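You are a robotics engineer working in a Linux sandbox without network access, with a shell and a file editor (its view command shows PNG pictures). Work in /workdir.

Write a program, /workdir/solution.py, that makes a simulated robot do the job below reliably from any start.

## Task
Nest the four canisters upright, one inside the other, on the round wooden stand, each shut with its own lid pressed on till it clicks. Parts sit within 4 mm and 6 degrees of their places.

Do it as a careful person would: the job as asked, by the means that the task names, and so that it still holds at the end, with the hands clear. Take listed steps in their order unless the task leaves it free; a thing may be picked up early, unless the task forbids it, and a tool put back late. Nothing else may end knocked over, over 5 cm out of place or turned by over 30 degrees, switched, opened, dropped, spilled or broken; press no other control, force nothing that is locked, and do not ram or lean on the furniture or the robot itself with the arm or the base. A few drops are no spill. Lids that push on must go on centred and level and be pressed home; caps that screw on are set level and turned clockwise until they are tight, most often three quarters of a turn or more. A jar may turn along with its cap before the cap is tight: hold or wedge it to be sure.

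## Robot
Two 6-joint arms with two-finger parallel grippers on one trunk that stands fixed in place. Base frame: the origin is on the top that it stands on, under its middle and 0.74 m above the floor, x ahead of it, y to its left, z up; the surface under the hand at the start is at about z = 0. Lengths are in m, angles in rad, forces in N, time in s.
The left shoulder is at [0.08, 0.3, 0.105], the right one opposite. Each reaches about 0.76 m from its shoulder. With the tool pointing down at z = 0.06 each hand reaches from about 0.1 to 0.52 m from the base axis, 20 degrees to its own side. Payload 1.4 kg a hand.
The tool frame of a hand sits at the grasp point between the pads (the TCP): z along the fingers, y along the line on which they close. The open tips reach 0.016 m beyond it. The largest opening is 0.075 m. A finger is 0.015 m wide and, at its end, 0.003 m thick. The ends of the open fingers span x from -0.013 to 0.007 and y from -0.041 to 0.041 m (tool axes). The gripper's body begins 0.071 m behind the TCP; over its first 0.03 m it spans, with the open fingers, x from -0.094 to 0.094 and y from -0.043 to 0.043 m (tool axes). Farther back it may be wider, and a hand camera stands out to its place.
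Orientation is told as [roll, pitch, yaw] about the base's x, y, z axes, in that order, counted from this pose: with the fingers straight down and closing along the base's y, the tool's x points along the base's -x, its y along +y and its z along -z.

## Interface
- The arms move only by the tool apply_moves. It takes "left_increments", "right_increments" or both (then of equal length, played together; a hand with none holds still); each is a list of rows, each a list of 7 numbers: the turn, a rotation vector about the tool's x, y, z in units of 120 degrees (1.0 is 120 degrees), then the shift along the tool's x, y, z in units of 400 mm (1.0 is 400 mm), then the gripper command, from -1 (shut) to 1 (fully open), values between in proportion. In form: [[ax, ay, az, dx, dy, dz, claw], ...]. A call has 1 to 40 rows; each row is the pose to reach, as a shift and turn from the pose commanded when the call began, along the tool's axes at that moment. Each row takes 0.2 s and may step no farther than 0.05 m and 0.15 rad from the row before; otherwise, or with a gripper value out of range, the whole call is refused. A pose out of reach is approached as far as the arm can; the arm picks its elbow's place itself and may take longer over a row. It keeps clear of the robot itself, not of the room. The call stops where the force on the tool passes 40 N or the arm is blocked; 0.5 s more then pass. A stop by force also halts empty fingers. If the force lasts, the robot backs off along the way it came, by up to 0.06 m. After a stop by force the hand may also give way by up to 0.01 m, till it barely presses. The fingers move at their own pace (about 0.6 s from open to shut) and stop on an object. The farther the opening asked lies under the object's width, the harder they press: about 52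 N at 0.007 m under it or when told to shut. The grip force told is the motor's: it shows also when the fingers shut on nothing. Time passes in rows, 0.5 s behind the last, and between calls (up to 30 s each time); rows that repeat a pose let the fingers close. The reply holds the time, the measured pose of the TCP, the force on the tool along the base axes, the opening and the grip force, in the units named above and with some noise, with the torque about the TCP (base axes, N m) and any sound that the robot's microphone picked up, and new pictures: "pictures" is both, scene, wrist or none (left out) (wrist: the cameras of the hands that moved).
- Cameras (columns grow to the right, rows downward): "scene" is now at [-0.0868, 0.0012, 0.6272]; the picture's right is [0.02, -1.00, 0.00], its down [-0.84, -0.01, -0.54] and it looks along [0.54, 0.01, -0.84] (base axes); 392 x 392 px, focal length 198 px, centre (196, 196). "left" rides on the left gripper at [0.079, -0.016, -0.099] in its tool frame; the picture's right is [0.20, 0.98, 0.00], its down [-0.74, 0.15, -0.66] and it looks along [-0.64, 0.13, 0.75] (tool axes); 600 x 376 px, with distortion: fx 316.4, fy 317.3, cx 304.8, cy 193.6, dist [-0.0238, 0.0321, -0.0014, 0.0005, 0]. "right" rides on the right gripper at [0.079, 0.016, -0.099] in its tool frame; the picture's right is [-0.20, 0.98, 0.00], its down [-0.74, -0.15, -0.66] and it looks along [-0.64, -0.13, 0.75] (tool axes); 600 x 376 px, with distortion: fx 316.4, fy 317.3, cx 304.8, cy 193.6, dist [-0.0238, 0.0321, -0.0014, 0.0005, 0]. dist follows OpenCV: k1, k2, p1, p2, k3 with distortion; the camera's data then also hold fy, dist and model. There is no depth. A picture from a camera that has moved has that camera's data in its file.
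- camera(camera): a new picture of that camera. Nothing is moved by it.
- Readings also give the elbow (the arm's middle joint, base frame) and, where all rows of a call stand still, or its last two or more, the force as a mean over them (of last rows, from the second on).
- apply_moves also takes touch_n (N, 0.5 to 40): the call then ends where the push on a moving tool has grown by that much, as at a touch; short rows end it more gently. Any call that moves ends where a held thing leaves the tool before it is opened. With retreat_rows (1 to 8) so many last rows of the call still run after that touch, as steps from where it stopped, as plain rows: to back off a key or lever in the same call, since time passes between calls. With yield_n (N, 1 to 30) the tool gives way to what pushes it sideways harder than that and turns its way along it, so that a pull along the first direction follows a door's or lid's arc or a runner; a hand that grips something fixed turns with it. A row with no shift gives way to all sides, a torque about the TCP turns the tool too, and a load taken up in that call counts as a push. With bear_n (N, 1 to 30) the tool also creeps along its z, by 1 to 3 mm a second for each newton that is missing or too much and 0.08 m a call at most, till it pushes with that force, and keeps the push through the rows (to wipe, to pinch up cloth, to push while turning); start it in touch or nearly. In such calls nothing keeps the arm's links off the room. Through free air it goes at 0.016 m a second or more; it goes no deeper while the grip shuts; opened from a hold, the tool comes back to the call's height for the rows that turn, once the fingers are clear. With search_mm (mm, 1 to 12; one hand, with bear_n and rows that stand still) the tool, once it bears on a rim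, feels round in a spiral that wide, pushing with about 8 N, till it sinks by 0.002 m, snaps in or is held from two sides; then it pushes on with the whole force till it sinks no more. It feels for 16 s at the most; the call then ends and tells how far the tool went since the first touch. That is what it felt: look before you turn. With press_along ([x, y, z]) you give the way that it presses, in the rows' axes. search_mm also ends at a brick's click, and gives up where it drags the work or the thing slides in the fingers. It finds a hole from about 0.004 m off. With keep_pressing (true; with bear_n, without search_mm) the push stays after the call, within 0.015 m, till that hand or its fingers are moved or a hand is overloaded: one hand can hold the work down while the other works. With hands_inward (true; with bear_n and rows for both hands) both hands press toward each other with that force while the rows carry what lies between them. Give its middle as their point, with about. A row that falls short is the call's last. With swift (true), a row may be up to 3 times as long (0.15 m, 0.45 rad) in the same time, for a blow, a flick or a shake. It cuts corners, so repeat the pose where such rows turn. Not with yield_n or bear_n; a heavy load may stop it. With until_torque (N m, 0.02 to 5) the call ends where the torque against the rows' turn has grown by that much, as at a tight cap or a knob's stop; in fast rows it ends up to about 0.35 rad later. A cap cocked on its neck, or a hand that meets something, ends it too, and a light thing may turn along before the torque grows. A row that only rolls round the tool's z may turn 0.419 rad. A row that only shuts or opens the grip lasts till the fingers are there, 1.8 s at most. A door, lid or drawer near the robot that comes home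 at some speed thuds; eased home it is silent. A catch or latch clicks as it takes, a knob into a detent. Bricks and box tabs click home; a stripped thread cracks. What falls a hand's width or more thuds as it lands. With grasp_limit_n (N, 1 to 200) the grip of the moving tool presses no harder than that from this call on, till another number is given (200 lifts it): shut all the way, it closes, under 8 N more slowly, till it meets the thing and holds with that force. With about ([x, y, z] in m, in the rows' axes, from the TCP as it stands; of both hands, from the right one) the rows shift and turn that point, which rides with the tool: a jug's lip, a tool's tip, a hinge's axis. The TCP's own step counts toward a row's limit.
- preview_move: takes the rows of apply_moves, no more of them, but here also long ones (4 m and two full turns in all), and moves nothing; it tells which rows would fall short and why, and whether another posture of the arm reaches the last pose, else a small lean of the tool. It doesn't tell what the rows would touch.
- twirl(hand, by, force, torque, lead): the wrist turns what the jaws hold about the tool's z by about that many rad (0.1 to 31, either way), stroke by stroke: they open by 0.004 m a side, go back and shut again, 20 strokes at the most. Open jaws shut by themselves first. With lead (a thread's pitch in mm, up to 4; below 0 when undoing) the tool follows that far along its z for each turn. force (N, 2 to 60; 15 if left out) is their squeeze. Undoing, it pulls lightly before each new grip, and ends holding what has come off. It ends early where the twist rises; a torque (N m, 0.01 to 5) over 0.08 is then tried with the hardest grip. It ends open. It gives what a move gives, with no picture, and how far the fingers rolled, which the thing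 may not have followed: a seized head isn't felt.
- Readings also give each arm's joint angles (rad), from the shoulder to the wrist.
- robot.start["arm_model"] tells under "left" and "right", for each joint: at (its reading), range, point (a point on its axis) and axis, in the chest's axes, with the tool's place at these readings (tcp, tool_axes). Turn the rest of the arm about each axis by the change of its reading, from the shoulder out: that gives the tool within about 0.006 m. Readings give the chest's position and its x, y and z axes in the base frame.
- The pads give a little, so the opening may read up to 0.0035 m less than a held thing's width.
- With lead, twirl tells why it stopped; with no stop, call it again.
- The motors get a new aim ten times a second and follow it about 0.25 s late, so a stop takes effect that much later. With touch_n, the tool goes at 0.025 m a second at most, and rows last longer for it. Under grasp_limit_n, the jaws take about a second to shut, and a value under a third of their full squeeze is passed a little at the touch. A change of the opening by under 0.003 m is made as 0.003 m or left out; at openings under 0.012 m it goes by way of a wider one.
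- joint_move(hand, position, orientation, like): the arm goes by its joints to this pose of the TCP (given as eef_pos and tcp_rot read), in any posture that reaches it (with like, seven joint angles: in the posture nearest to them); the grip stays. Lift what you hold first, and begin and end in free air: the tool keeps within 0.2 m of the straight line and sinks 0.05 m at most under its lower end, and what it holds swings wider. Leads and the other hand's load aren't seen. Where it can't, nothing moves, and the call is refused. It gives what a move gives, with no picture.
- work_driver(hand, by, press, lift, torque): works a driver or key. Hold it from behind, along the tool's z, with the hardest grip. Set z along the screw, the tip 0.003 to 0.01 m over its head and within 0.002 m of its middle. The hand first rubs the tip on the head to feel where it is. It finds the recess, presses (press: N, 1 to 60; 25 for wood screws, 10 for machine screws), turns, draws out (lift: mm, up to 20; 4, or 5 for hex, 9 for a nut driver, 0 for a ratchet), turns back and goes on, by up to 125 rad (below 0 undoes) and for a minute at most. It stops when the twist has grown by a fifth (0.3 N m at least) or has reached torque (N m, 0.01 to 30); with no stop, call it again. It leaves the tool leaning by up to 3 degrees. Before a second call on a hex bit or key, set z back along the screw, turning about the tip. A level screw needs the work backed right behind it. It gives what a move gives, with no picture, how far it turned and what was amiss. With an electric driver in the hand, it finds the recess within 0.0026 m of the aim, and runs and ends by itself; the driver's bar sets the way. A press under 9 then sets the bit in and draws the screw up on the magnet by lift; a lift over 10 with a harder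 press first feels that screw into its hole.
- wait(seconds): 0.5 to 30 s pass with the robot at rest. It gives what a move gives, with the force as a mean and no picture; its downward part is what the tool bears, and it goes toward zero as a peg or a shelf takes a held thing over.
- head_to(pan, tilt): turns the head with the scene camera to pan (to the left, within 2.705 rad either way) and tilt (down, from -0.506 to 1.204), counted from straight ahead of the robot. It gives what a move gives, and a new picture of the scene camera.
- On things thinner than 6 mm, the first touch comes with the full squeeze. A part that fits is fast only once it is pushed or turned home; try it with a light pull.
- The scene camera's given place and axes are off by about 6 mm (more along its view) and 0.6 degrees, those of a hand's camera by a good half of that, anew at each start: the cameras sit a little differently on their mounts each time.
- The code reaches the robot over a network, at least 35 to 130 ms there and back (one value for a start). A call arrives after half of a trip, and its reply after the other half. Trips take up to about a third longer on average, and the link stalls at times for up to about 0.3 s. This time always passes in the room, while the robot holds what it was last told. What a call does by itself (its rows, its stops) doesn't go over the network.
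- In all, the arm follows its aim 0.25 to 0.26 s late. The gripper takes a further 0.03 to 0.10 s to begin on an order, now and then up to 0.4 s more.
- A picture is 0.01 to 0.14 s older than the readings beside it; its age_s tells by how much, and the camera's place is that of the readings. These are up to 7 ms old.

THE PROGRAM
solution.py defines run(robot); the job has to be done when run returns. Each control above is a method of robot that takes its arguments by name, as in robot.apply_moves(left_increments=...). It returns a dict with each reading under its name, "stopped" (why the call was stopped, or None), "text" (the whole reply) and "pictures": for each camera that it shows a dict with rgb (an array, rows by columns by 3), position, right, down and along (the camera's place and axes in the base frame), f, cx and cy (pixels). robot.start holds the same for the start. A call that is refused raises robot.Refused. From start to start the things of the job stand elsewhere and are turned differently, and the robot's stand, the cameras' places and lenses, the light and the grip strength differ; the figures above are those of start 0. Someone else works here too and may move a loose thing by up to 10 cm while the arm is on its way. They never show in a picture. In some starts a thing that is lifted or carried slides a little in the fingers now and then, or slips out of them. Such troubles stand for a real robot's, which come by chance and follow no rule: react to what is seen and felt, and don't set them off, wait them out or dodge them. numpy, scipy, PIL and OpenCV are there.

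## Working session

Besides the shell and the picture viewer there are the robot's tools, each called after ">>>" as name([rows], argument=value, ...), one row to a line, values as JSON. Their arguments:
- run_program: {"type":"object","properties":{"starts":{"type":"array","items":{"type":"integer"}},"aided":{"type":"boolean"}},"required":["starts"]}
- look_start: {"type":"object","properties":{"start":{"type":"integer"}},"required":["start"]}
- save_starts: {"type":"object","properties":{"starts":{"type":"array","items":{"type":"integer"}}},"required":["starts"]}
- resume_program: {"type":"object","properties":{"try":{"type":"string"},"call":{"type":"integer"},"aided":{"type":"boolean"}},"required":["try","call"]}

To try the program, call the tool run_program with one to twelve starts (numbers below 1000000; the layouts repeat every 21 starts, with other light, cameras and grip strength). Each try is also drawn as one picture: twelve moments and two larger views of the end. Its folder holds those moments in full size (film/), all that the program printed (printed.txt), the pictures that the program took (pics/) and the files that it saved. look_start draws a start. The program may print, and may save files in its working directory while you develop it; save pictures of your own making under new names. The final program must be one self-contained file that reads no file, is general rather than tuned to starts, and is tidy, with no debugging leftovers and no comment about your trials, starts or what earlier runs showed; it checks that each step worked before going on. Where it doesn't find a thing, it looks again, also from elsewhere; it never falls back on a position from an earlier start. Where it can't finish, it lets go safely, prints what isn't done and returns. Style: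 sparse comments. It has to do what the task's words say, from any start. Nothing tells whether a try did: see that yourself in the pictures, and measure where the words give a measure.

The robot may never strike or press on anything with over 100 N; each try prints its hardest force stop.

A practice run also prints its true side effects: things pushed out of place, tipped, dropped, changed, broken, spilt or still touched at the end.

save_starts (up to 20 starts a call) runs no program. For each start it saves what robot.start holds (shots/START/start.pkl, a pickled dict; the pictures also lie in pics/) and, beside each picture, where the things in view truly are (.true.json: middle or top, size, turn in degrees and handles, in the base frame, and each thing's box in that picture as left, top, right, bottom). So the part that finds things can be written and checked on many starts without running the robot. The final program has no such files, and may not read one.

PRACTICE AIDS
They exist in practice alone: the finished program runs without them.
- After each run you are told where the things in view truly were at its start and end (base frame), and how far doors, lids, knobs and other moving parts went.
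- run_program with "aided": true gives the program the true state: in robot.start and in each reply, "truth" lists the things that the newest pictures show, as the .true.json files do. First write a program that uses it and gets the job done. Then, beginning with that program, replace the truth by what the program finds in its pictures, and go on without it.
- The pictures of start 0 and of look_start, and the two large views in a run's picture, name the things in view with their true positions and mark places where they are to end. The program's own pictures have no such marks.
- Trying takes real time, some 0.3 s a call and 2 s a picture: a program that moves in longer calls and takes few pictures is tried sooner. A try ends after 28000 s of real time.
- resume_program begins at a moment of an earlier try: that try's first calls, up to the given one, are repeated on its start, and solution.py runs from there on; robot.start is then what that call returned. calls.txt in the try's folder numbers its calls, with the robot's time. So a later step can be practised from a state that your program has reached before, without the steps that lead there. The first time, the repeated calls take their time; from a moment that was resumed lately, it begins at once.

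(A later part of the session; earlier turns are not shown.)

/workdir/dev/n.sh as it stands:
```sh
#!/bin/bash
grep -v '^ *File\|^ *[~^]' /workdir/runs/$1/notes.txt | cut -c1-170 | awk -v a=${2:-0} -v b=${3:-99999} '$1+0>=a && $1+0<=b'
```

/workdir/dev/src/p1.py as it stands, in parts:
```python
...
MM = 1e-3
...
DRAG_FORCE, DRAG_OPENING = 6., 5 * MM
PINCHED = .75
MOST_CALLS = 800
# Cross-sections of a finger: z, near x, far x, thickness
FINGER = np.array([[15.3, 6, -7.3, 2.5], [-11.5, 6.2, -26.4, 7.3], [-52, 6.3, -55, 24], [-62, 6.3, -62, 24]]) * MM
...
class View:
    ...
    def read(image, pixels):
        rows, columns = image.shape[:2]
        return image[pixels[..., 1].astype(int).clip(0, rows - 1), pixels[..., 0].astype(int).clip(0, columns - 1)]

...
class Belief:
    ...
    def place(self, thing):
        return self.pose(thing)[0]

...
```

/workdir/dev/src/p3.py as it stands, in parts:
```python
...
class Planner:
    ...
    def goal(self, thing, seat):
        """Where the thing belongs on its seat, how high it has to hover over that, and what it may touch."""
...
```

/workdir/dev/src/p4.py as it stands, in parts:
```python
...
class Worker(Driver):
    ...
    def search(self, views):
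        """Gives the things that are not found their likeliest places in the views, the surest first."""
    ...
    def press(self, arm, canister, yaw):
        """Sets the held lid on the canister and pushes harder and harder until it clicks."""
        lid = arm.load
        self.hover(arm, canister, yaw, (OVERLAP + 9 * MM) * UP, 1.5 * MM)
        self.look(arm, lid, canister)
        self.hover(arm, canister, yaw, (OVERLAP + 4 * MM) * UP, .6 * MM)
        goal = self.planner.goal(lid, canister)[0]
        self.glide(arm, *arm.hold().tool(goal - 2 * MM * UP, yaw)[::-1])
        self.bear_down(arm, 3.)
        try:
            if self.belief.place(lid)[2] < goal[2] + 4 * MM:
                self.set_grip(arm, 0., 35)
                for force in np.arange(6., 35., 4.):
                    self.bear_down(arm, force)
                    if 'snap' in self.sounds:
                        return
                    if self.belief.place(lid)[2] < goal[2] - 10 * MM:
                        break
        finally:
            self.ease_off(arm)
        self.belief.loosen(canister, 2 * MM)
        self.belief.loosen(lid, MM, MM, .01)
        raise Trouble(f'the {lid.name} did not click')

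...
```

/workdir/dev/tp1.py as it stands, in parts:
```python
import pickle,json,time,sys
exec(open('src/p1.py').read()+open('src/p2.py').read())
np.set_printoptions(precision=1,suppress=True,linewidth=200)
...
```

View /workdir/runs/052_start115/film.png

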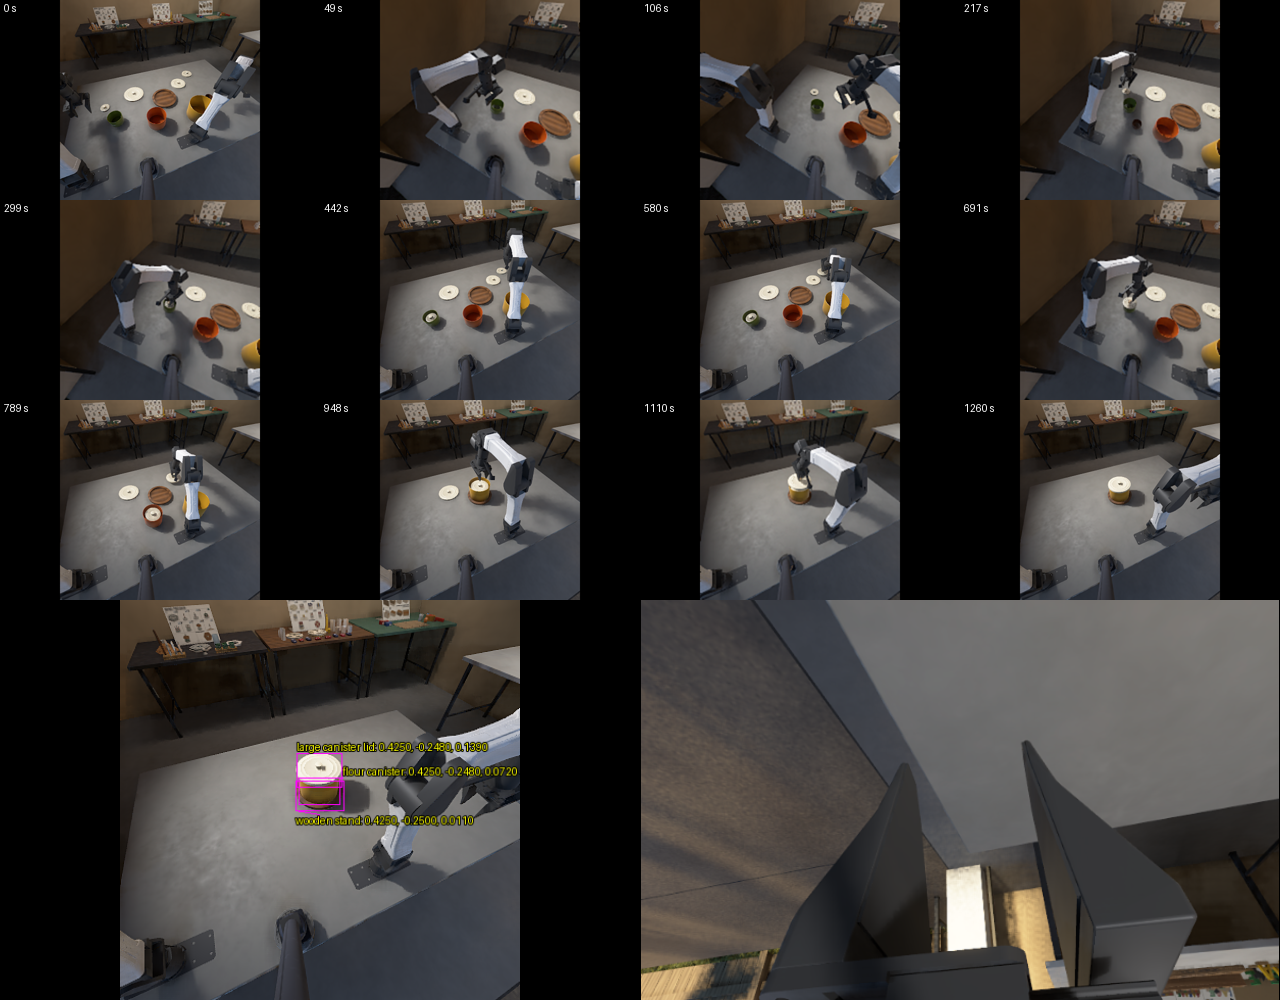

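```bash
cd /workdir/dev; ./n.sh 052_start115 500 540 | grep 'bear'; echo;  ./n.sh 052_start115 612 626 | grep 'bear\|snap'; echo; ./n.sh 052_start115 139 286 | grep -v bear | cut -c1-120| head -70
```

```text
505     bear 3.0 z 159.4 [ 413.3 -250.9] [0.0, 0.0, 2.2]
507     bear 6.0 z 158.5 [ 412.6 -251. ] [0.2, 1.1, 6.9]
508     bear 10.0 z 157.8 [ 412.2 -250.9] [-0.4, 0.7, 8.6]
509     bear 14.0 z 156.1 [ 410.6 -251.2] [-2.1, 0.3, 11.6]
510     bear 18.0 z 155.2 [ 410. -251.] [-0.8, 0.1, 16.3]
511     bear 22.0 z 149.5 [ 408.8 -251.6] [-0.3, 0.0, 18.0]
512     bear 0.0 z 159.3 [ 413.1 -250.7] [-0.9, -1.5, 3.2]
513     bear 0.0 z 160.0 [ 413.6 -250.7] [1.9, -1.0, 2.2]
532     bear 3.0 z 159.5 [ 413.2 -250.9] [1.0, -0.3, 4.2]
534     bear 6.0 z 158.5 [ 412.9 -251.2] [-1.5, 0.5, 5.4]
535     bear 10.0 z 157.6 [ 412.3 -251.4] [-0.8, -0.4, 9.5]
536     bear 14.0 z 156.1 [ 410.8 -251.6] [-0.1, 0.7, 15.2]
537     bear 18.0 z 154.7 [ 409.7 -251.5] [0.2, -0.3, 18.7]
538     bear 22.0 z 149.5 [ 408.6 -251.5] [1.3, 0.2, 19.7]
539     bear 0.0 z 159.1 [ 413.1 -251. ] [0.0, -0.3, 3.6]
540     bear 0.0 z 160.1 [ 413.3 -250.7] [1.0, 0.7, 1.8]

617     bear 3.0 z 154.8 [ 415.  -249.2] [-0.8, 0.1, 0.8]
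619     bear 6.0 z 154.6 [ 414.8 -249.1] [1.7, 0.0, 7.1]
620     bear 10.0 z 153.9 [ 414.8 -249.3] [-0.5, -0.7, 8.2]
621     bear 14.0 z 153.1 [ 414.5 -249.5] [-0.9, 0.4, 12.1]
622     bear 18.0 z 152.5 [ 414.8 -249.4] [0.2, 0.3, 16.1]
623    ! None snap
623     bear 22.0 z 150.6 [ 414.5 -249.4] [-2.0, -0.3, 18.6]
624     bear 0.0 z 154.2 [ 415.1 -249.2] [3.1, 1.1, 3.7]
625     bear 0.0 z 154.3 [ 415.  -249.2] [-0.8, 0.2, -0.7]

139 drag right small lid p0.80 x-40 y0 -0.458 [ 607.2 -569.7    0. ]
143     see sma+60/80/0.6
147     see sma+57/63/0.6
157     see sma+61/76/4.9
162     see sma+57/68/1.0
171     see sma+61/79/7.1
174     see sma+57/68/1.0
185     see sma+62/80/7.9
190     see sma+57/65/0.6
199     see sma+62/80/8.6
203     see sma+57/70/1.1
210 inspect small lid
210 park left
213     see sma+62/88/7.3
213 advance small lid coffee
213 park left
214     stays flour 0.21/-1.00 err 9
214 drag right small lid p0.75 x-40 y0 -0.465 [ 589.8 -565.9    0. ]
217     see sma+61/82/1.0 med+64/80/1.2
221     see sma+59/66/0.2
230     see sma+58/75/1.3 med+63/78/1.0
234     see sma+58/67/1.0
243     see sma+58/73/0.9 med+64/80/0.3
247     see sma+58/69/0.9
257     see sma+58/74/0.8 med+62/78/0.3
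261     see sma+59/71/0.9
271     see sma+57/74/1.1 med+61/78/0.3
276     see sma+59/69/0.7
283 inspect small lid
283 park left
286     see sma+65/91/0.4
286 advance small lid coffee
286 park left
```

```bash
cd /workdir/dev; cat > pr.py <<'E'
import glob,re,sys,collections
import numpy as np
D=collections.defaultdict(list)
for f in sorted(glob.glob('/workdir/runs/0[45]*/notes.txt')):
    seq=[];snap=False
    for l in open(f):
        m=re.search(r'^ *(\d+) +bear ([\d.]+) z ([\d.]+)',l)
        if 'snap' in l: snap=True
        if m:
            c,F,z=int(m[1]),float(m[2]),float(m[3])
            if F==3: seq=[(F,z)];snap=False
            elif F==0 and seq:
                for a,b in seq[1:]: D[a].append(seq[0][1]-b)
                if not snap: print(f.split('/')[3],c,' '.join('%d:%.1f'%(a,seq[0][1]-b) for a,b in seq),'back %.1f'%(seq[0][1]-z))
                seq=[]
            elif seq: seq.append((F,z))
for F in sorted(D): print(F,len(D[F]),np.percentile(D[F],[50,90,99,100]).round(1))
E
python pr.py
```

```text
044_start77 209 3:0.0 back -3.1
046_start77 266 3:0.0 back -0.7
046_start77 284 3:0.0 back -1.3
046_start77 302 3:0.0 back -1.2
050_start115 183 3:0.0 back -1.7
052_start115 512 3:0.0 6:0.9 10:1.6 14:3.3 18:4.2 22:9.9 back 0.1
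052_start115 539 3:0.0 6:1.0 10:1.9 14:3.4 18:4.8 22:10.0 back 0.4
052_start115 561 3:0.0 6:1.0 10:2.2 14:3.8 18:5.2 22:10.7 back 0.5
052_start115 583 3:0.0 6:0.8 10:1.8 14:2.9 18:3.9 22:10.3 back 0.0
6.0 125 [0.5 0.9 1.4 1.6]
10.0 125 [1.  1.9 2.9 3.4]
14.0 125 [1.7 3.4 5.2 5.3]
18.0 118 [2.5 4.7 6.7 7.1]
22.0 84 [ 4.   8.9 11.1 11.2]
26.0 9 [ 7.6 11.2 14.8 15.2]
```

```bash
cd /workdir/dev; ./n.sh 052_start119 194 400 | grep -v 'bear\|park\|stays' | cut -c1-100| head -60; grep -n "drag\|give" /workdir/runs/05[01]*/printed.txt | head; cat /workdir/runs/05[01]*/printed.txt | cut -c1-200 | head -40; cat /workdir/runs/049*/printed.txt | cut -c1-200 | head -30
```

```text
194     check tea true [1. 0. 4.] tilt 0 believed [0.7 0.6 4. ]
194     see tea+70/77/1.0 cof+61/88/0.5 sta+60/54/0.6 lar+57/91/0.7
194     => tea [1. 0. 4.] tilt 0 nudges 0
194 advance small lid coffee
195 pick right sugar p0.20 x-4 y-61 0.310
198     see sug+59/70/1.8 flo+57/34/2.8 sta+57/77/3.0
201     see sug+59/50/0.6 sta+62/84/3.9
205     see sug+56/83/4.5 flo+59/24/2.8
206     held [  7.6  61.1 -89.8   2.3 -17.2] planned [  3.9  61.  -89.3] w 4.8 lag [-3.6 -4.2 -2.   
206 deliver right [160.  80.   0.]
209     see sug+62/55/2.9 lar+61/95/0.5
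211     let go 
213 advance small lid coffee
214 drag right small lid p1.05 x-44 y0 -0.130 [ 784.6 -422.9    0. ]
218     see sma+52/76/0.6
222     see sma+53/71/0.5
232     see sma+54/66/2.5
237     see sma+53/70/1.4
247     see sma+52/69/1.8
253     see sma+53/67/1.0
262     see sma+51/69/2.1
268     see sma+53/69/1.0
275 inspect small lid
277     see sma+54/87/4.9
277 advance small lid coffee
278 drag right small lid p0.90 x-42 y0 -0.161 [ 743.  -410.6    0. ]
281     see sma+54/79/1.6
286     see sma+50/63/0.2
295     see sma+49/64/1.2
299     see sma+50/59/0.8
310     see sma+49/65/1.5
314     see sma+50/58/0.8
324     see sma+49/65/1.3
327     see sma+50/59/0.6
335 inspect small lid
338     see sma+55/86/0.6
338 advance small lid coffee
339 drag right small lid p0.95 x12 y0 -0.167 [ 633.9 -396.6    0. ]
342     see sma+50/74/0.6
346     see sma+41/30/0.4
356 inspect small lid
359     see sma+55/85/7.5 med+62/90/1.0
359 advance small lid coffee
360 pick right small lid p0.60 x-7 y-0 -0.174
363     see sma+59/90/1.0
366     see sma+48/65/0.1 med+59/84/0.5
372     see sma+55/51/0.3
373     held [  5.6  -0.1 -28.1  -0.5   0.2] planned [  6.6   0.  -31.5] w 22.7 lag [ -2.3   9.6 -11
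373 deliver right coffee
376     see sma+53/53/0.1 tea+40/46/0.7 cof+46/63/0.8 sug+67/66/2.3 lar+51/85/1.8 sta+49/64/4.0
378     see sma+54/53/0.1 tea+41/42/0.9 cof+47/50/0.9 sug+58/49/0.9 sta+51/56/1.0 lar+56/91/1.3
384     see sma+50/48/0.0 cof+42/0/2.4 sug+59/52/3.2 sta+48/69/3.3 lar+57/92/1.3
392    ! None snap
395     let go [-0.2  0.5 61.1]
397     shut coffee
397 advance coffee sugar
400 pick left coffee p0.33 x-4 y-0 -1.298
0.8 90 6 0.005 0.42 g0 -17/-7 -4/-2
0.8 90 6 0.005 0.55 g0 -11/-7 4/-6
0.8 90 10 0.005 0.42 g0 -12/-11 3/-4
0.8 90 3 0.005 0.42 g0 -8/-1 1/1
0.8 90 15 0.005 0.42 g0 -16/-12 6/-3
0.8 90 6 0 0.42 g39 -9/-4 3/-2
0.8 90 10 0 0.42 g39 -14/-13 4/-9
0.7 90 6 0.005 0.42 g0 -7/-7 5/4
0.9 90 6 0.005 0.42 g0 -10/-9 3/-4
1.0 90 6 0.005 0.42 g0 -11/-10 1/1
1.1 90 6 0.005 0.42 g0 -11/-10 0/0
0.8 -90 6 0.005 0.42 g0 -9/-8 5/-7
0.8 60 6 0.005 0.42 g0 -9/-3 5/-3
0.8 110 6 0.005 0.42 g0 -9/-8 2/2
0.8 90 6 0.012 0.42 g0 -10/-4 3/-1
0.8 0 6 0.005 0.45 g0 -11/-4 7/-4
0.8 0 6 0 0.45 g42 -11/-5 7/-5
305 calls 170 pics 36 real 181 cpu 3
0.7 80 6 0.005 0.42 g0 -18/-19 4/3
0.7 90 6 0.005 0.42 g0 -21/-20 1/0
0.7 100 6 0.005 0.42 g0 -18/-18 3/3
0.7 110 6 0.005 0.42 g0 -18/-17 2/2
0.8 80 6 0.005 0.42 g0 -20/-20 1/1
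0.8 90 6 0.005 0.42 g0 -20/-19 2/-10
0.8 100 6 0.005 0.42 g0 -18/-17 2/3
0.8 110 6 0.005 0.42 g0 -19/-20 1/1
0.9 80 6 0.005 0.42 g0 -21/-20 0/0
0.9 90 6 0.005 0.42 g0 -20/-20 1/1
0.9 100 6 0.005 0.42 g0 -20/-19 3/2
0.9 110 6 0.005 0.42 g0 -19/-19 1/1
1.0 80 6 0.005 0.42 g0 -20/-19 -0/0
1.0 90 6 0.005 0.42 g0 -19/-19 1/0
1.0 100 6 0.005 0.42 g0 -19/-18 0/-0
1.0 110 6 0.005 0.42 g0 -20/-20 0/-0
1.1 80 6 0.005 0.42 g0 -19/-18 1/0
1.1 90 6 0.005 0.42 g0 -20/-20 -1/-1
1.1 100 6 0.005 0.42 g0 -23/-22 -2/-2
1.1 110 6 0.005 0.42 g0 -18/-17 -1/-0
0.9 90 6 0.005 0 g0 -9/-9 -22/-22
1.0 90 4 0.005 0 g0 -7/-6 -20/-19
pitch 0.7999999999999998 dir [-114.1  -35.7    0. ] tip [-2.   0.1 -4.3]
0 want [-0.9 -0.3  0. ] tip [-3.  -1.4 -4.2] lid [0. 0. 0.] 0 [4.9 0.9 5.1]
1 want [-3.4 -1.1  0. ] tip [-5.3 -2.  -4.3] lid [-0.9 -0.4  0. ] 0 [6.1 0.8 5.2]
2 want [-7.6 -2.4  0. ] tip [-9.3 -3.7 -4.3] lid [-2.2  0.   0. ] 0 [4.2 0.7 4.9]
3 want [-13.3  -4.2   0. ] tip [-16.1  -5.8  -4. ] lid [-4.  -0.9  0. ] 0 [6.5 2.1 5.8]
4 want [-20.4  -6.4   0. ] tip [-23.5  -8.5  -4.2] lid [-7.2 -1.3  0. ] 0 [3.6 1.5 5.8]
5 want [-28.5  -8.9   0. ] tip [-39.8 -11.6 -15. ] lid [-9.  -2.2  0. ] 0 [-3.5  0.6  6.9]
6 want [-37.5 -11.7   0. ] tip [-42.2 -12.6 -14.2] lid [-9.  -2.2  0. ] 0 [6.7 2.2 3.6]
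7 want [-47.2 -14.7   0. ] tip [-50.1 -15.  -14.3] lid [-9.  -2.2  0. ] 0 [6.  1.1 3.1]
8 want [-57.1 -17.8   0. ] tip [-60.1 -17.2 -14. ] lid [-9.  -2.2  0. ] 0 [5.9 2.3 4.8]
9 want [-67.  -20.9   0. ] tip [-70.4 -20.1 -13.8] lid [-9.  -2.2  0. ] 0 [8.1 2.3 3.4]
160 calls 25 pics 13 real 27 cpu 1
```

```bash
cd /workdir/dev; cp -r src src_052; python - <<'E'
p='src/p4.py';s=open(p).read()
a="""                    if self.belief.place(lid)[2] < goal[2] - 10 * MM:
                        break
"""
b="""                    if self.belief.place(lid)[2] < goal[2] - 6 * MM - SPRING * force:
                        break
"""
assert a in s;s=s.replace(a,b);open(p,'w').write(s)
p='src/p1.py';s=open(p).read()
s=s.replace("MOST_CALLS = 800","MOST_CALLS = 1200")
s=s.replace("PINCHED = .75\n","PINCHED = .75\nSPRING = .6 * MM  # per N: how far the readings may sink while the hand bears on something firm\n")
open(p,'w').write(s)
E
sed -n 110,551p src/p1.py
```

```text
def eased(steps):
    """Fractions of a way that starts and ends gently, and is about that many steps long."""
    count = int(1.5 * steps) + 1
    return (1 - np.cos(np.pi * np.arange(1, count + 1) / count)) / 2


class Thing:
    """A stand, canister or lid. Its origin is the middle of its underside."""

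    def __init__(self, name, first):
        self.name = name
        self.colour, self.radius, self.height, self.weight = THINGS[name]
        self.is_lid, self.is_stand = self.colour == 'cream', self.colour == 'wood'
        self.slot = slice(first, first + 5)
        self.lid = self.holder = self.seat = None
        self.found = self.confirmed = self.is_full = self.in_place = False
        self.not_at, self.nudges = [], 0

    @property
    def has_knob(self):
        return self.is_lid or self.lid is not None

    @property
    def lid_z(self):
        return 0. if self.is_lid else self.height - OVERLAP

    @property
    def top(self):
        return self.lid_z + self.lid.height if self.lid else self.height

    @property
    def width(self):
        return (self.lid or self).radius

    @property
    def stack(self):
        """The thing and all that it stands in."""
        return [self] + (self.seat.stack if self.seat else [])

    def solids(self):
        """Hollow cylinders: inner radius, outer radius, bottom, top."""
        r, h, z = self.radius, self.height, self.lid_z
        if self.is_stand:
            return [(RECESS_R, r, 0, h), (-1, r, 0, RECESS_Z)]
        solids = [] if self.is_lid else [(r - WALL, r, 0, h), (-1, r, 0, FLOOR)]
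        if self.has_knob:
            solids += [(-1, self.width, z, z + SKIRT), (-1, KNOB_R, z + SKIRT, self.top)]
        return solids

    def drums(self):
        """The parts that make up the silhouette: colour, radius, bottom, top."""
        drums = [] if self.is_lid else [(self.colour, self.radius, 0, self.lid_z if self.lid else self.height)]
        if self.has_knob:
            drums.append(('cream', self.width - .2 * MM, self.lid_z, self.lid_z + SKIRT))
        return drums

    def edges(self, eye):
        """Edge points as seen from eye: place, tangent, weight, whether convex, silhouette colour."""
        groups = []

        def add_ring(radius, z, edge, near='', far=''):
            facing, (wider, higher, rounding), shaded, weights = EDGES[edge]
            angles = around(int(np.clip(radius / MM * (2.4 if self.holder else 1.3), 20, 84)))
            toward = ring(1, 0, angles) @ eye - radius
            grazing = np.c_[eye[2] - z + 0 * toward, -toward] / np.hypot(eye[2] - z, toward)[:, None]
            grazing *= np.sign(grazing @ facing)[:, None]
            is_silhouette = (grazing * facing >= 0).all(1)
            shifts = MM * np.where(is_silhouette[:, None], rounding * (grazing - facing) + [wider, higher], shaded)
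            groups.append((ring(radius + shifts[:, 0], z + shifts[:, 1], angles), ring(1, 0, angles + np.pi / 2),
                           np.where(is_silhouette, *weights), 0 * angles + facing[0], np.where(toward > 0, near, far)))

        if self.has_knob:
            add_ring(self.width, self.lid_z + SKIRT, 'held lid' if self.holder else 'lid', 'cream', 'cream')
            add_ring(self.width, self.lid_z, 'held skirt' if self.holder else 'skirt')
            add_ring(KNOB_R, self.top, 'knob')
        elif self.is_stand:
            add_ring(self.radius, self.height, 'stand', far=self.colour)
            add_ring(RECESS_R, self.height, 'recess')
        else:
            add_ring(self.radius, self.height, 'rim', far=self.colour)
            add_ring(self.radius - WALL, self.height, 'mouth')
        if not self.is_lid:
            add_ring(self.radius, 0, 'foot', near=self.colour)
            z = np.arange(6 * MM, self.height - OVERLAP, 6 * MM)
            for sign in (-1, 1):
                angle = np.arctan2(eye[1], eye[0]) + sign * np.arccos(min(self.radius / norm(eye[:2]), 1))
                groups.append((ring(self.radius - MM, z, angle + 0 * z), np.outer(0 * z + sign, UP), 0 * z, 0 * z + 1,
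                               np.full(len(z), self.colour)))
        return [np.concatenate(column) for column in zip(*groups)]

    def hides(self, points, eye):
        """Which of the points lie behind this thing; all in its own frame."""
        rays = eye - points
        rise = np.where(abs(rays[:, 2]) < 1e-9, 1e-9, rays[:, 2])
        nearest = -(points[:, :2] * rays[:, :2]).sum(1) / ((rays[:, :2] ** 2).sum(1) + 1e-12)
        hidden = np.zeros(len(points), bool)
        for inner, outer, low, high in self.solids():
            skin = min(1.8 * MM, .4 * (outer - inner))
            ends = np.sort([(low + skin - points[:, 2]) / rise, (high - skin - points[:, 2]) / rise], 0).clip(0, 1)
            steps = np.vstack([ends, nearest.clip(*ends)])
            radii = norm(points[:, :2] + steps[..., None] * rays[:, :2])
            hidden |= (ends[1] > ends[0]) & (radii.min(0) < outer - skin) & (radii.max(0) > inner + skin)
        return hidden


class View:
    """A picture with its camera."""

    def __init__(self, picture):
        self.picture = picture
        self.eye = np.array(picture['position'], float)
        axes = np.column_stack([picture['right'], picture['down'], picture['along']])
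        self.axes = Rotation.from_matrix(axes).as_matrix()
        self.lens = np.zeros(3)
        rgb = np.asarray(picture['rgb'], np.float32)
        self.light = cv2.GaussianBlur(rgb + 25, (0, 0), .45)
        self.blind = np.zeros(rgb.shape[:2], np.uint8)
        tone = np.log(cv2.GaussianBlur(rgb, (0, 0), .7) + 10)
        chroma = tone[..., :2] - tone[..., 1:]
        grey = chroma[(abs(chroma - .04).max(2) < .16) & (tone[..., 1] > 4)]
        chroma -= np.median(grey, 0) if len(grey) > 500 else .05
        red, yellow = chroma[..., 0], chroma[..., 1]
        warm = ramp(1.6 * red - yellow, -.15, .1)
        self.neutral = ramp(norm(chroma), .5, .3)
        self.likeness = {
            'green': ramp(yellow, .1, .35) * ramp(red, .14, .02),
            'yellow': ramp(yellow, .2, .5) * ramp(red, .02, .12) * (1 - warm),
            'orange': ramp(red, .3, .55) * warm,
            'brown': ramp(red - .4 * yellow, .05, .2) * warm * ramp(yellow, .7, .45),
            'wood': ramp(red - .4 * yellow, .03, .15) * warm * ramp(red, .7, .5),
            'cream': tone[..., 2] / .3,
        }

    def project(self, points):
        c = self.picture
        local = (points - self.eye) @ self.axes
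        depth = np.maximum(local[..., 2], 1e-3)
        x, y = (local[..., 0] / depth).clip(-5, 5), (local[..., 1] / depth).clip(-5, 5)
        k1, k2, p1, p2 = c.get('dist', np.zeros(5))[:4]
        square = x * x + y * y
        radial = 1 + np.minimum(square, 2) * (k1 + k2 * np.minimum(square, 2))
        u = c['f'] * (x * radial + 2 * p1 * x * y + p2 * (square + 2 * x * x))
        v = c.get('fy', c['f']) * (y * radial + p1 * (square + 2 * y * y) + 2 * p2 * x * y)
        pixels = np.stack([u, v], -1) * (1 + self.lens[0]) + [c['cx'], c['cy']] + self.lens[1:]
        return np.where(local[..., 2:] > .01, pixels, -1e3)

    def normals(self, points, tangents):
        along = self.project(points + 1e-4 * tangents) - self.project(points)
        return along[..., ::-1] * [-1, 1] / (norm(along)[..., None] + 1e-12)

    def cover(self, mask, points, border):
        """Marks the convex hull of the points in the mask."""
        pixels = self.project(points)
        pixels = pixels[pixels[:, 0] != -1e3]
        if len(pixels) > 2:
            hull = cv2.convexHull(pixels.round().astype(np.int32))
            cv2.fillConvexPoly(mask, hull, 1)
            cv2.polylines(mask, [hull], True, 1, 2 * border + 1)

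    @staticmethod
    def read(image, pixels):
        rows, columns = image.shape[:2]
        return image[pixels[..., 1].astype(int).clip(0, rows - 1), pixels[..., 0].astype(int).clip(0, columns - 1)]

    def sees(self, pixels, blind=None):
        inside = ((pixels > 4) & (pixels < np.array(self.blind.shape[::-1]) - 4)).all(-1)
        return inside & (self.read(self.blind if blind is None else blind, pixels) == 0)

    def contrast(self, colour, inside, outside):
        """How much more the inside pixels look like the colour than the outside ones, from -1 to 1."""
        image = self.likeness[colour]
        step = (self.read(image, inside) - self.read(image, outside)).clip(-1, 1)
        return step * self.read(self.neutral, inside) if colour == 'cream' else step

    def nearest_edges(self, pixels, normals, reach):
        """For each pixel, the offset along its normal to the likeliest edge, and how good that edge is."""
        length = np.ceil(max(3, 2.5 * reach))
        steps = np.arange(-length - 1, length + 1.01, .5)
        profile = 0
        for aside in (-1.5, 0, 1.5):
            middle = pixels + aside * normals[:, ::-1] * [-1, 1] - .5
            at = (middle[:, None] + steps[:, None] * normals[:, None]).astype(np.float32)
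            profile = profile + cv2.remap(self.light, at, None, cv2.INTER_CUBIC, borderMode=cv2.BORDER_REPLICATE)
        slope = (profile[:, 2:] - profile[:, :-2]) / profile.mean(1, keepdims=True)
        grey = slope.mean(2)
        strength = np.sqrt(grey ** 2 + 3 * ((slope - grey[..., None]) ** 2).sum(2))
        before, here, after = strength[:, :-2], strength[:, 1:-1], strength[:, 2:]
        peak = (here >= before) & (here > after) & (here > .015)
        offset = steps[2:-2] + peak * .25 * (before - after) / np.minimum(before - 2 * here + after, -1e-9)
        score = peak * here / (here + .08) * np.exp(-.5 * (offset / reach) ** 2)
        best = np.arange(len(pixels)), score.argmax(1)
        return offset[best], score[best]

    def by_shift(self, points, normals):
        """How many pixels an edge moves along its normal for each metre that its point moves."""
        local = (points - self.eye) @ self.axes
        inward = -(normals * local[:, :2]).sum(1) / local[:, 2]
        return (np.c_[normals, inward] * self.picture['f'] / local[:, 2:]) @ self.axes.T

    def match(self, drums, places, blind):
        """How well the silhouette of the drums shows at each of the places, from -1 to 1."""
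        total = seen = whole = 0
        to_eye = self.eye - places
        heading = np.arctan2(to_eye[:, 1], to_eye[:, 0])[:, None]
        for colour, radius, low, high in drums:
            half = np.arccos(np.minimum(radius / norm(to_eye[:, :2]), 1))[:, None]
            near, far, rise = np.linspace(-1, 1, 9), np.linspace(0, 1, 15), np.array([.33, .67])
            angles = np.hstack([half * near, half + 0 * rise, half + 2 * (np.pi - half) * far, -half + 0 * rise])
            z = low + (high - low) * np.r_[0 * near, rise, 0 * far + 1, rise[::-1]]
            pixels = self.project(places[:, None] + ring(radius, z, heading + angles))
            along = np.roll(pixels, -1, 1) - np.roll(pixels, 1, 1)
            length = norm(along) + 1e-9
            centre = pixels.mean(1, keepdims=True)
            margin = 1.2 + .07 * norm(pixels - centre).mean(1)[:, None, None]
            outward = margin * along[..., ::-1] * [-1, 1] / length[..., None]
            step = np.minimum(self.contrast(colour, pixels - outward, pixels + outward),
                              self.contrast(colour, .6 * pixels + .4 * centre, pixels + outward) + .2)
            step = 2 * step - 1 if colour == 'cream' else step
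            weight = length * (self.sees(pixels + outward, blind) & self.sees(pixels - outward, blind))
            total, seen, whole = total + (weight * step).sum(1), seen + weight.sum(1), whole + length.sum(1)
        return total / np.maximum(seen + .15 * whole + 10, .6 * whole), seen / whole


class Belief:
    """Kalman filter over the arms' errors and the things' poses."""

    def __init__(self):
        count = len(ERROR_SPREAD)
        self.things = {name: Thing(name, 2 * count + 5 * i) for i, name in enumerate(THINGS)}
        self.present = list(self.things.values())
        self.mean = np.zeros(2 * count + 5 * len(THINGS))
        self.cov = np.diag(np.r_[ERROR_SPREAD, ERROR_SPREAD, np.ones(5 * len(THINGS))] ** 2)
        self.random = np.random.default_rng(0)

    def standing(self, *without):
        return [t for t in self.present if t.found and not t.holder and t not in without]

    def place(self, thing):
        return self.pose(thing)[0]

    def pose(self, thing):
        origin, axes = thing.holder.load_frame() if thing.holder else (np.zeros(3), np.eye(3))
        state = self.mean[thing.slot]
        return origin + axes @ state[:3], axes @ turn(np.r_[state[3:], 0])

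    def put(self, thing, place, across, height=.05 * MM, tilt=.001):
        self.mean[thing.slot] = np.r_[place, 0, 0]
        self.cov[thing.slot], self.cov[:, thing.slot] = 0, 0
        self.loosen(thing, across, height, tilt)
        thing.found = True

    def relocate(self, thing, place):
        """Takes a new rough place for the thing, and for what stands in it."""
        shift = place - self.place(thing)
        for each in self.present:
            if thing in each.stack:
                self.put(each, self.place(each) + shift, 15 * MM)
                each.confirmed = each.in_place = False

    def loosen(self, thing, across, height=0., tilt=0.):
        self.cov[thing.slot, thing.slot] += np.diag([across, across, height, tilt, tilt]) ** 2

    def drift(self, arm):
        """Allows for the errors that the arm's model does not follow from one posture to another."""
        index = arm.slot.start + np.r_[0:3, 28:31]
        way, arm.looked_from = norm((arm.joints - arm.looked_from) * LEVERS), arm.joints
        self.cov[index, index] += np.repeat([.6 * MM, .0015], 3) ** 2 * min(way / .3, 1)

    def unhidden(self, view, points, owner):
        free = np.ones(len(points), bool)
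        for thing in self.present:
            if thing.found or thing is owner:
                origin, axes = self.pose(thing)
                free &= ~thing.hides((points - origin) @ axes, (view.eye - origin) @ axes)
        return free

    def outline(self, thing, view, origin, axes):
        """The thing's edges at the given pose, less those that things hide."""
        points, tangents, *rest = thing.edges((view.eye - origin) @ axes)
        believed, believed_axes = self.pose(thing)
        free = self.unhidden(view, believed + points @ believed_axes.T, thing)
        return [origin + points[free] @ axes.T, tangents[free] @ axes.T] + [column[free] for column in rest]

    def share(self, thing, view):
        """How much of the thing's edges the view should show, from 0 to 1."""
        points, _, weights, *_ = self.outline(thing, view, *self.pose(thing))
        shown = weights[view.sees(view.project(points))].sum()
        return shown / thing.edges(np.ones(3))[2].sum() * (shown > 15)

    def spot(self, thing, view, within=9.):
        """Searches the table round the thing's last place; gives the likeliest place and its score."""
        blind = view.blind.copy()
        for other in self.present:
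            if other.found and other is not thing:
                origin, axes = self.pose(other)
                for _, radius, low, high in other.drums():
                    shell = np.vstack([ring(radius, z, around(24)) for z in (low, high)])
                    view.cover(blind, origin + shell @ axes.T, 1)
        places = np.mgrid[0:.9:.005, -1.1:1.1:.005, 0:1].reshape(3, -1).T
        places = places[(norm(abs(places) - BASE) < .83) & (norm(places - self.mean[thing.slot][:3]) < within)]
        middles = view.project(places + UP * thing.top / 2)
        likely = view.sees(middles, 0 * blind)
        if not thing.has_knob:
            likely &= view.read(cv2.dilate(view.likeness[thing.colour], np.ones((5, 5))), middles) > .3
        for other in self.standing(thing):
            if other.top > self.place(thing)[2] + MM and abs(self.place(other)[2]) < 2 * MM:
                likely &= norm((places - self.place(other))[:, :2]) > thing.width + other.width - 20 * MM
        for place in thing.not_at:
            likely &= norm(places - place) > 30 * MM
        if not likely.any():
            return np.zeros(3), -1.
        places = places[likely]
        scores = np.concatenate([view.match(thing.drums(), part, blind)[0]
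                                 for part in np.array_split(places, len(places) // 4000 + 1)])
        fine = np.mgrid[-3:4, -3:4, 0:1].reshape(3, -1).T * 1.3 * MM
        places = (places[np.argsort(-scores)[:8], None] + fine).reshape(-1, 3)
        scores = view.match(thing.drums(), places, blind)[0]
        best = places[scores.argmax()]
        return best, scores.max() - max(norm(abs(best) - BASE) - .68, 0)

    def follow(self, thing, view):
        """Takes the place at which the thing shows, if that is clearly another one; tells whether it is."""
        if thing.is_lid and view.match(thing.drums(), self.place(thing)[None], view.blind)[1] < .8:
            return False
        place, score = self.spot(thing, view, .13)
        has_moved = score > max(self.spot(thing, view, 22 * MM)[1] + .15, .42)
        if has_moved:
            self.relocate(thing, place)
        return has_moved

    def link(self, thing, arm, origin):
        """How the state moves what the camera sees: the thing's shift and tilt, the lens, the edges' bias."""
        link = np.zeros((10, len(self.mean)))
        if thing.holder:
            axes = thing.holder.load_frame()[1]
            link[:3, thing.slot][:, :3], link[3:5, thing.slot][:, 3:] = axes, axes[:2, :2]
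        else:
            link[:5, thing.slot] = np.eye(5)
            shifts, turns = np.split(arm.error_basis(arm.joints), 2)
            link[:3, arm.slot] = -shifts - np.cross(turns.T, origin - arm.pose()[0]).T
            link[3:5, arm.slot] = -turns[:2]
        link[5:8, arm.slot][:, -3:] = np.eye(3)
        return link

    def guess(self, view, outline, origin, prior):
        """The shift and tilt, within the prior, at which the colours fit the silhouette best."""
        points, tangents, _, _, colours = (column[outline[4] != ''] for column in outline)
        normals = view.normals(points, tangents)
        root, stiffness = np.linalg.cholesky(prior[:5, :5]), np.linalg.inv(prior[:5, :5])
        blur = np.sqrt(np.trace(prior[:3, :3])) * view.picture['f'] / norm(view.eye - origin)
        seeds, scale, count = np.zeros((1, 5)), 1.2, 1500
        while len(points) > 5:
            tries = self.random.normal(size=(count, 5)) @ root.T * scale + seeds[np.arange(count) % len(seeds)]
            tries = np.vstack([seeds, tries])
            tilts = np.c_[tries[:, 3:], 0 * tries[:, 0]]
            pixels = view.project(points + tries[:, None, :3] + np.cross(tilts[:, None], points - origin))
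            outward = normals * (1.5 + .2 * scale * blur)
            steps = sum((colours == colour) * view.contrast(colour, pixels - outward, pixels + outward)
                        for colour in np.unique(colours))
            seen = view.sees(pixels)
            score = (steps * seen).sum(1) / (seen.sum(1) + 12) - .008 * (tries @ stiffness * tries).sum(1)
            seeds, scale, count = tries[np.argsort(-score)[:12]], scale * .4, 500
            if scale * blur < 1.5:
                break
        return np.r_[seeds[0], np.zeros(5)]

    def fit(self, thing, view, prior, state):
        """Fits the edges; gives the result, its information and how well the picture bears it out."""
        believed, believed_axes = self.pose(thing)
        stiffness = np.linalg.inv(prior)
        centre = np.array([view.picture['cx'], view.picture['cy']])
        for reach in (3, 2, 1.5, 1, .8, .7, .7):
            origin = believed + state[:3]
            outline = self.outline(thing, view, origin, turn(np.r_[state[3:5], 0]) @ believed_axes)
            seen = view.sees(view.project(outline[0]))
            points, tangents, weights, convex, colours = (column[seen] for column in outline)
            if weights.sum() < 12:
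                return None
            pixels, normals = view.project(points), view.normals(points, tangents)
            by_shift = view.by_shift(points, normals)
            rows = np.c_[by_shift, np.cross(points - origin, by_shift)[:, :2],
                         (normals * (pixels - centre)).sum(1), normals, convex, 1 + 0 * convex]
            pixels = pixels + normals * (rows[:, 5:] @ state[5:])[:, None]
            offsets, scores = view.nearest_edges(pixels, normals, reach)
            weighted = rows.T * weights * scores / (.6 * reach) ** 2
            information, pull = weighted @ rows, weighted @ (offsets + rows @ state)
            state = np.linalg.solve(information + stiffness, pull)
        steps = sum((colours == colour) * view.contrast(colour, pixels - 2.5 * normals, pixels + 2.5 * normals)
                    for colour in np.unique(colours) if colour)
        contrast = np.sum(steps) / ((colours != '').sum() + 4)
        return state, information, pull, (weights * scores).sum() / (weights.sum() + 5), contrast

    def track(self, thing, view, arm):
        """Updates the belief from one thing in a hand camera's picture.

        Gives True if it was seen, False if it is not where it should be, None if too little of it shows.
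        """
        arm.aim(view)
        origin, axes = self.pose(thing)
        outline = self.outline(thing, view, origin, axes)
        share, away = self.share(thing, view), norm(view.eye - origin)
        if share < .2 or away > .65:
            return None
        link = self.link(thing, arm, origin)
        noise = np.diag(np.r_[[.1 * MM + away * 1.3e-3] * 3, .004, .004, 1e-4, .1, .1, .3, .3] ** 2)
        tight = link @ self.cov @ link.T + noise
        loose = tight + np.diag(np.r_[6 * MM, 6 * MM, 1.5 * MM, .01, .01, np.zeros(5)] ** 2)
        starts = [np.zeros(10), self.guess(view, outline, origin, loose)]
        if thing.holder:  # It may have slid down in the fingers.
            loose[2, 2] += (4 * MM) ** 2
            starts += [-slide * np.eye(10)[2] for slide in (4 * MM, 7 * MM)]
        fits = [fit for fit in (self.fit(thing, view, loose, start) for start in starts) if fit]
        if not fits:
            return None
        state, information, pull, support, contrast = max(
            fits, key=lambda fit: fit[3] + .3 * fit[4] - 12 * norm(fit[0][:3]) * bool(thing.holder))
        if support + .15 * max(contrast, 0) < .35 or (contrast < .15 and not thing.confirmed):
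            return False if share > (.5 if arm.load else .35) else None
        is_sure = support + .15 * contrast > .45 + 4 * norm(state[:3]) * (thing.confirmed and not thing.holder)
        if not (is_sure or thing.confirmed):
            return None

        def surprise(prior):
            return (np.linalg.slogdet(np.eye(10) + prior @ information)[1]
                    - pull @ np.linalg.solve(information + np.linalg.inv(prior), pull))

        if surprise(tight) > surprise(loose) + 14:
            if not is_sure:
                return None
            self.loosen(thing, *((3 * MM, 6 * MM, .015) if thing.holder else (6 * MM,)))
        noise[:3, :3] += np.eye(3) * (.03 * norm(state[:3])) ** 2
        prior = link @ self.cov @ link.T + noise
        gain = np.linalg.solve(prior, link @ self.cov).T
        posterior = np.linalg.inv(information + np.linalg.inv(prior))
        self.mean += gain @ posterior @ pull
        self.cov -= gain @ (prior - posterior) @ gain.T
        self.cov = (self.cov + self.cov.T) / 2
        thing.confirmed = True
        return True
```

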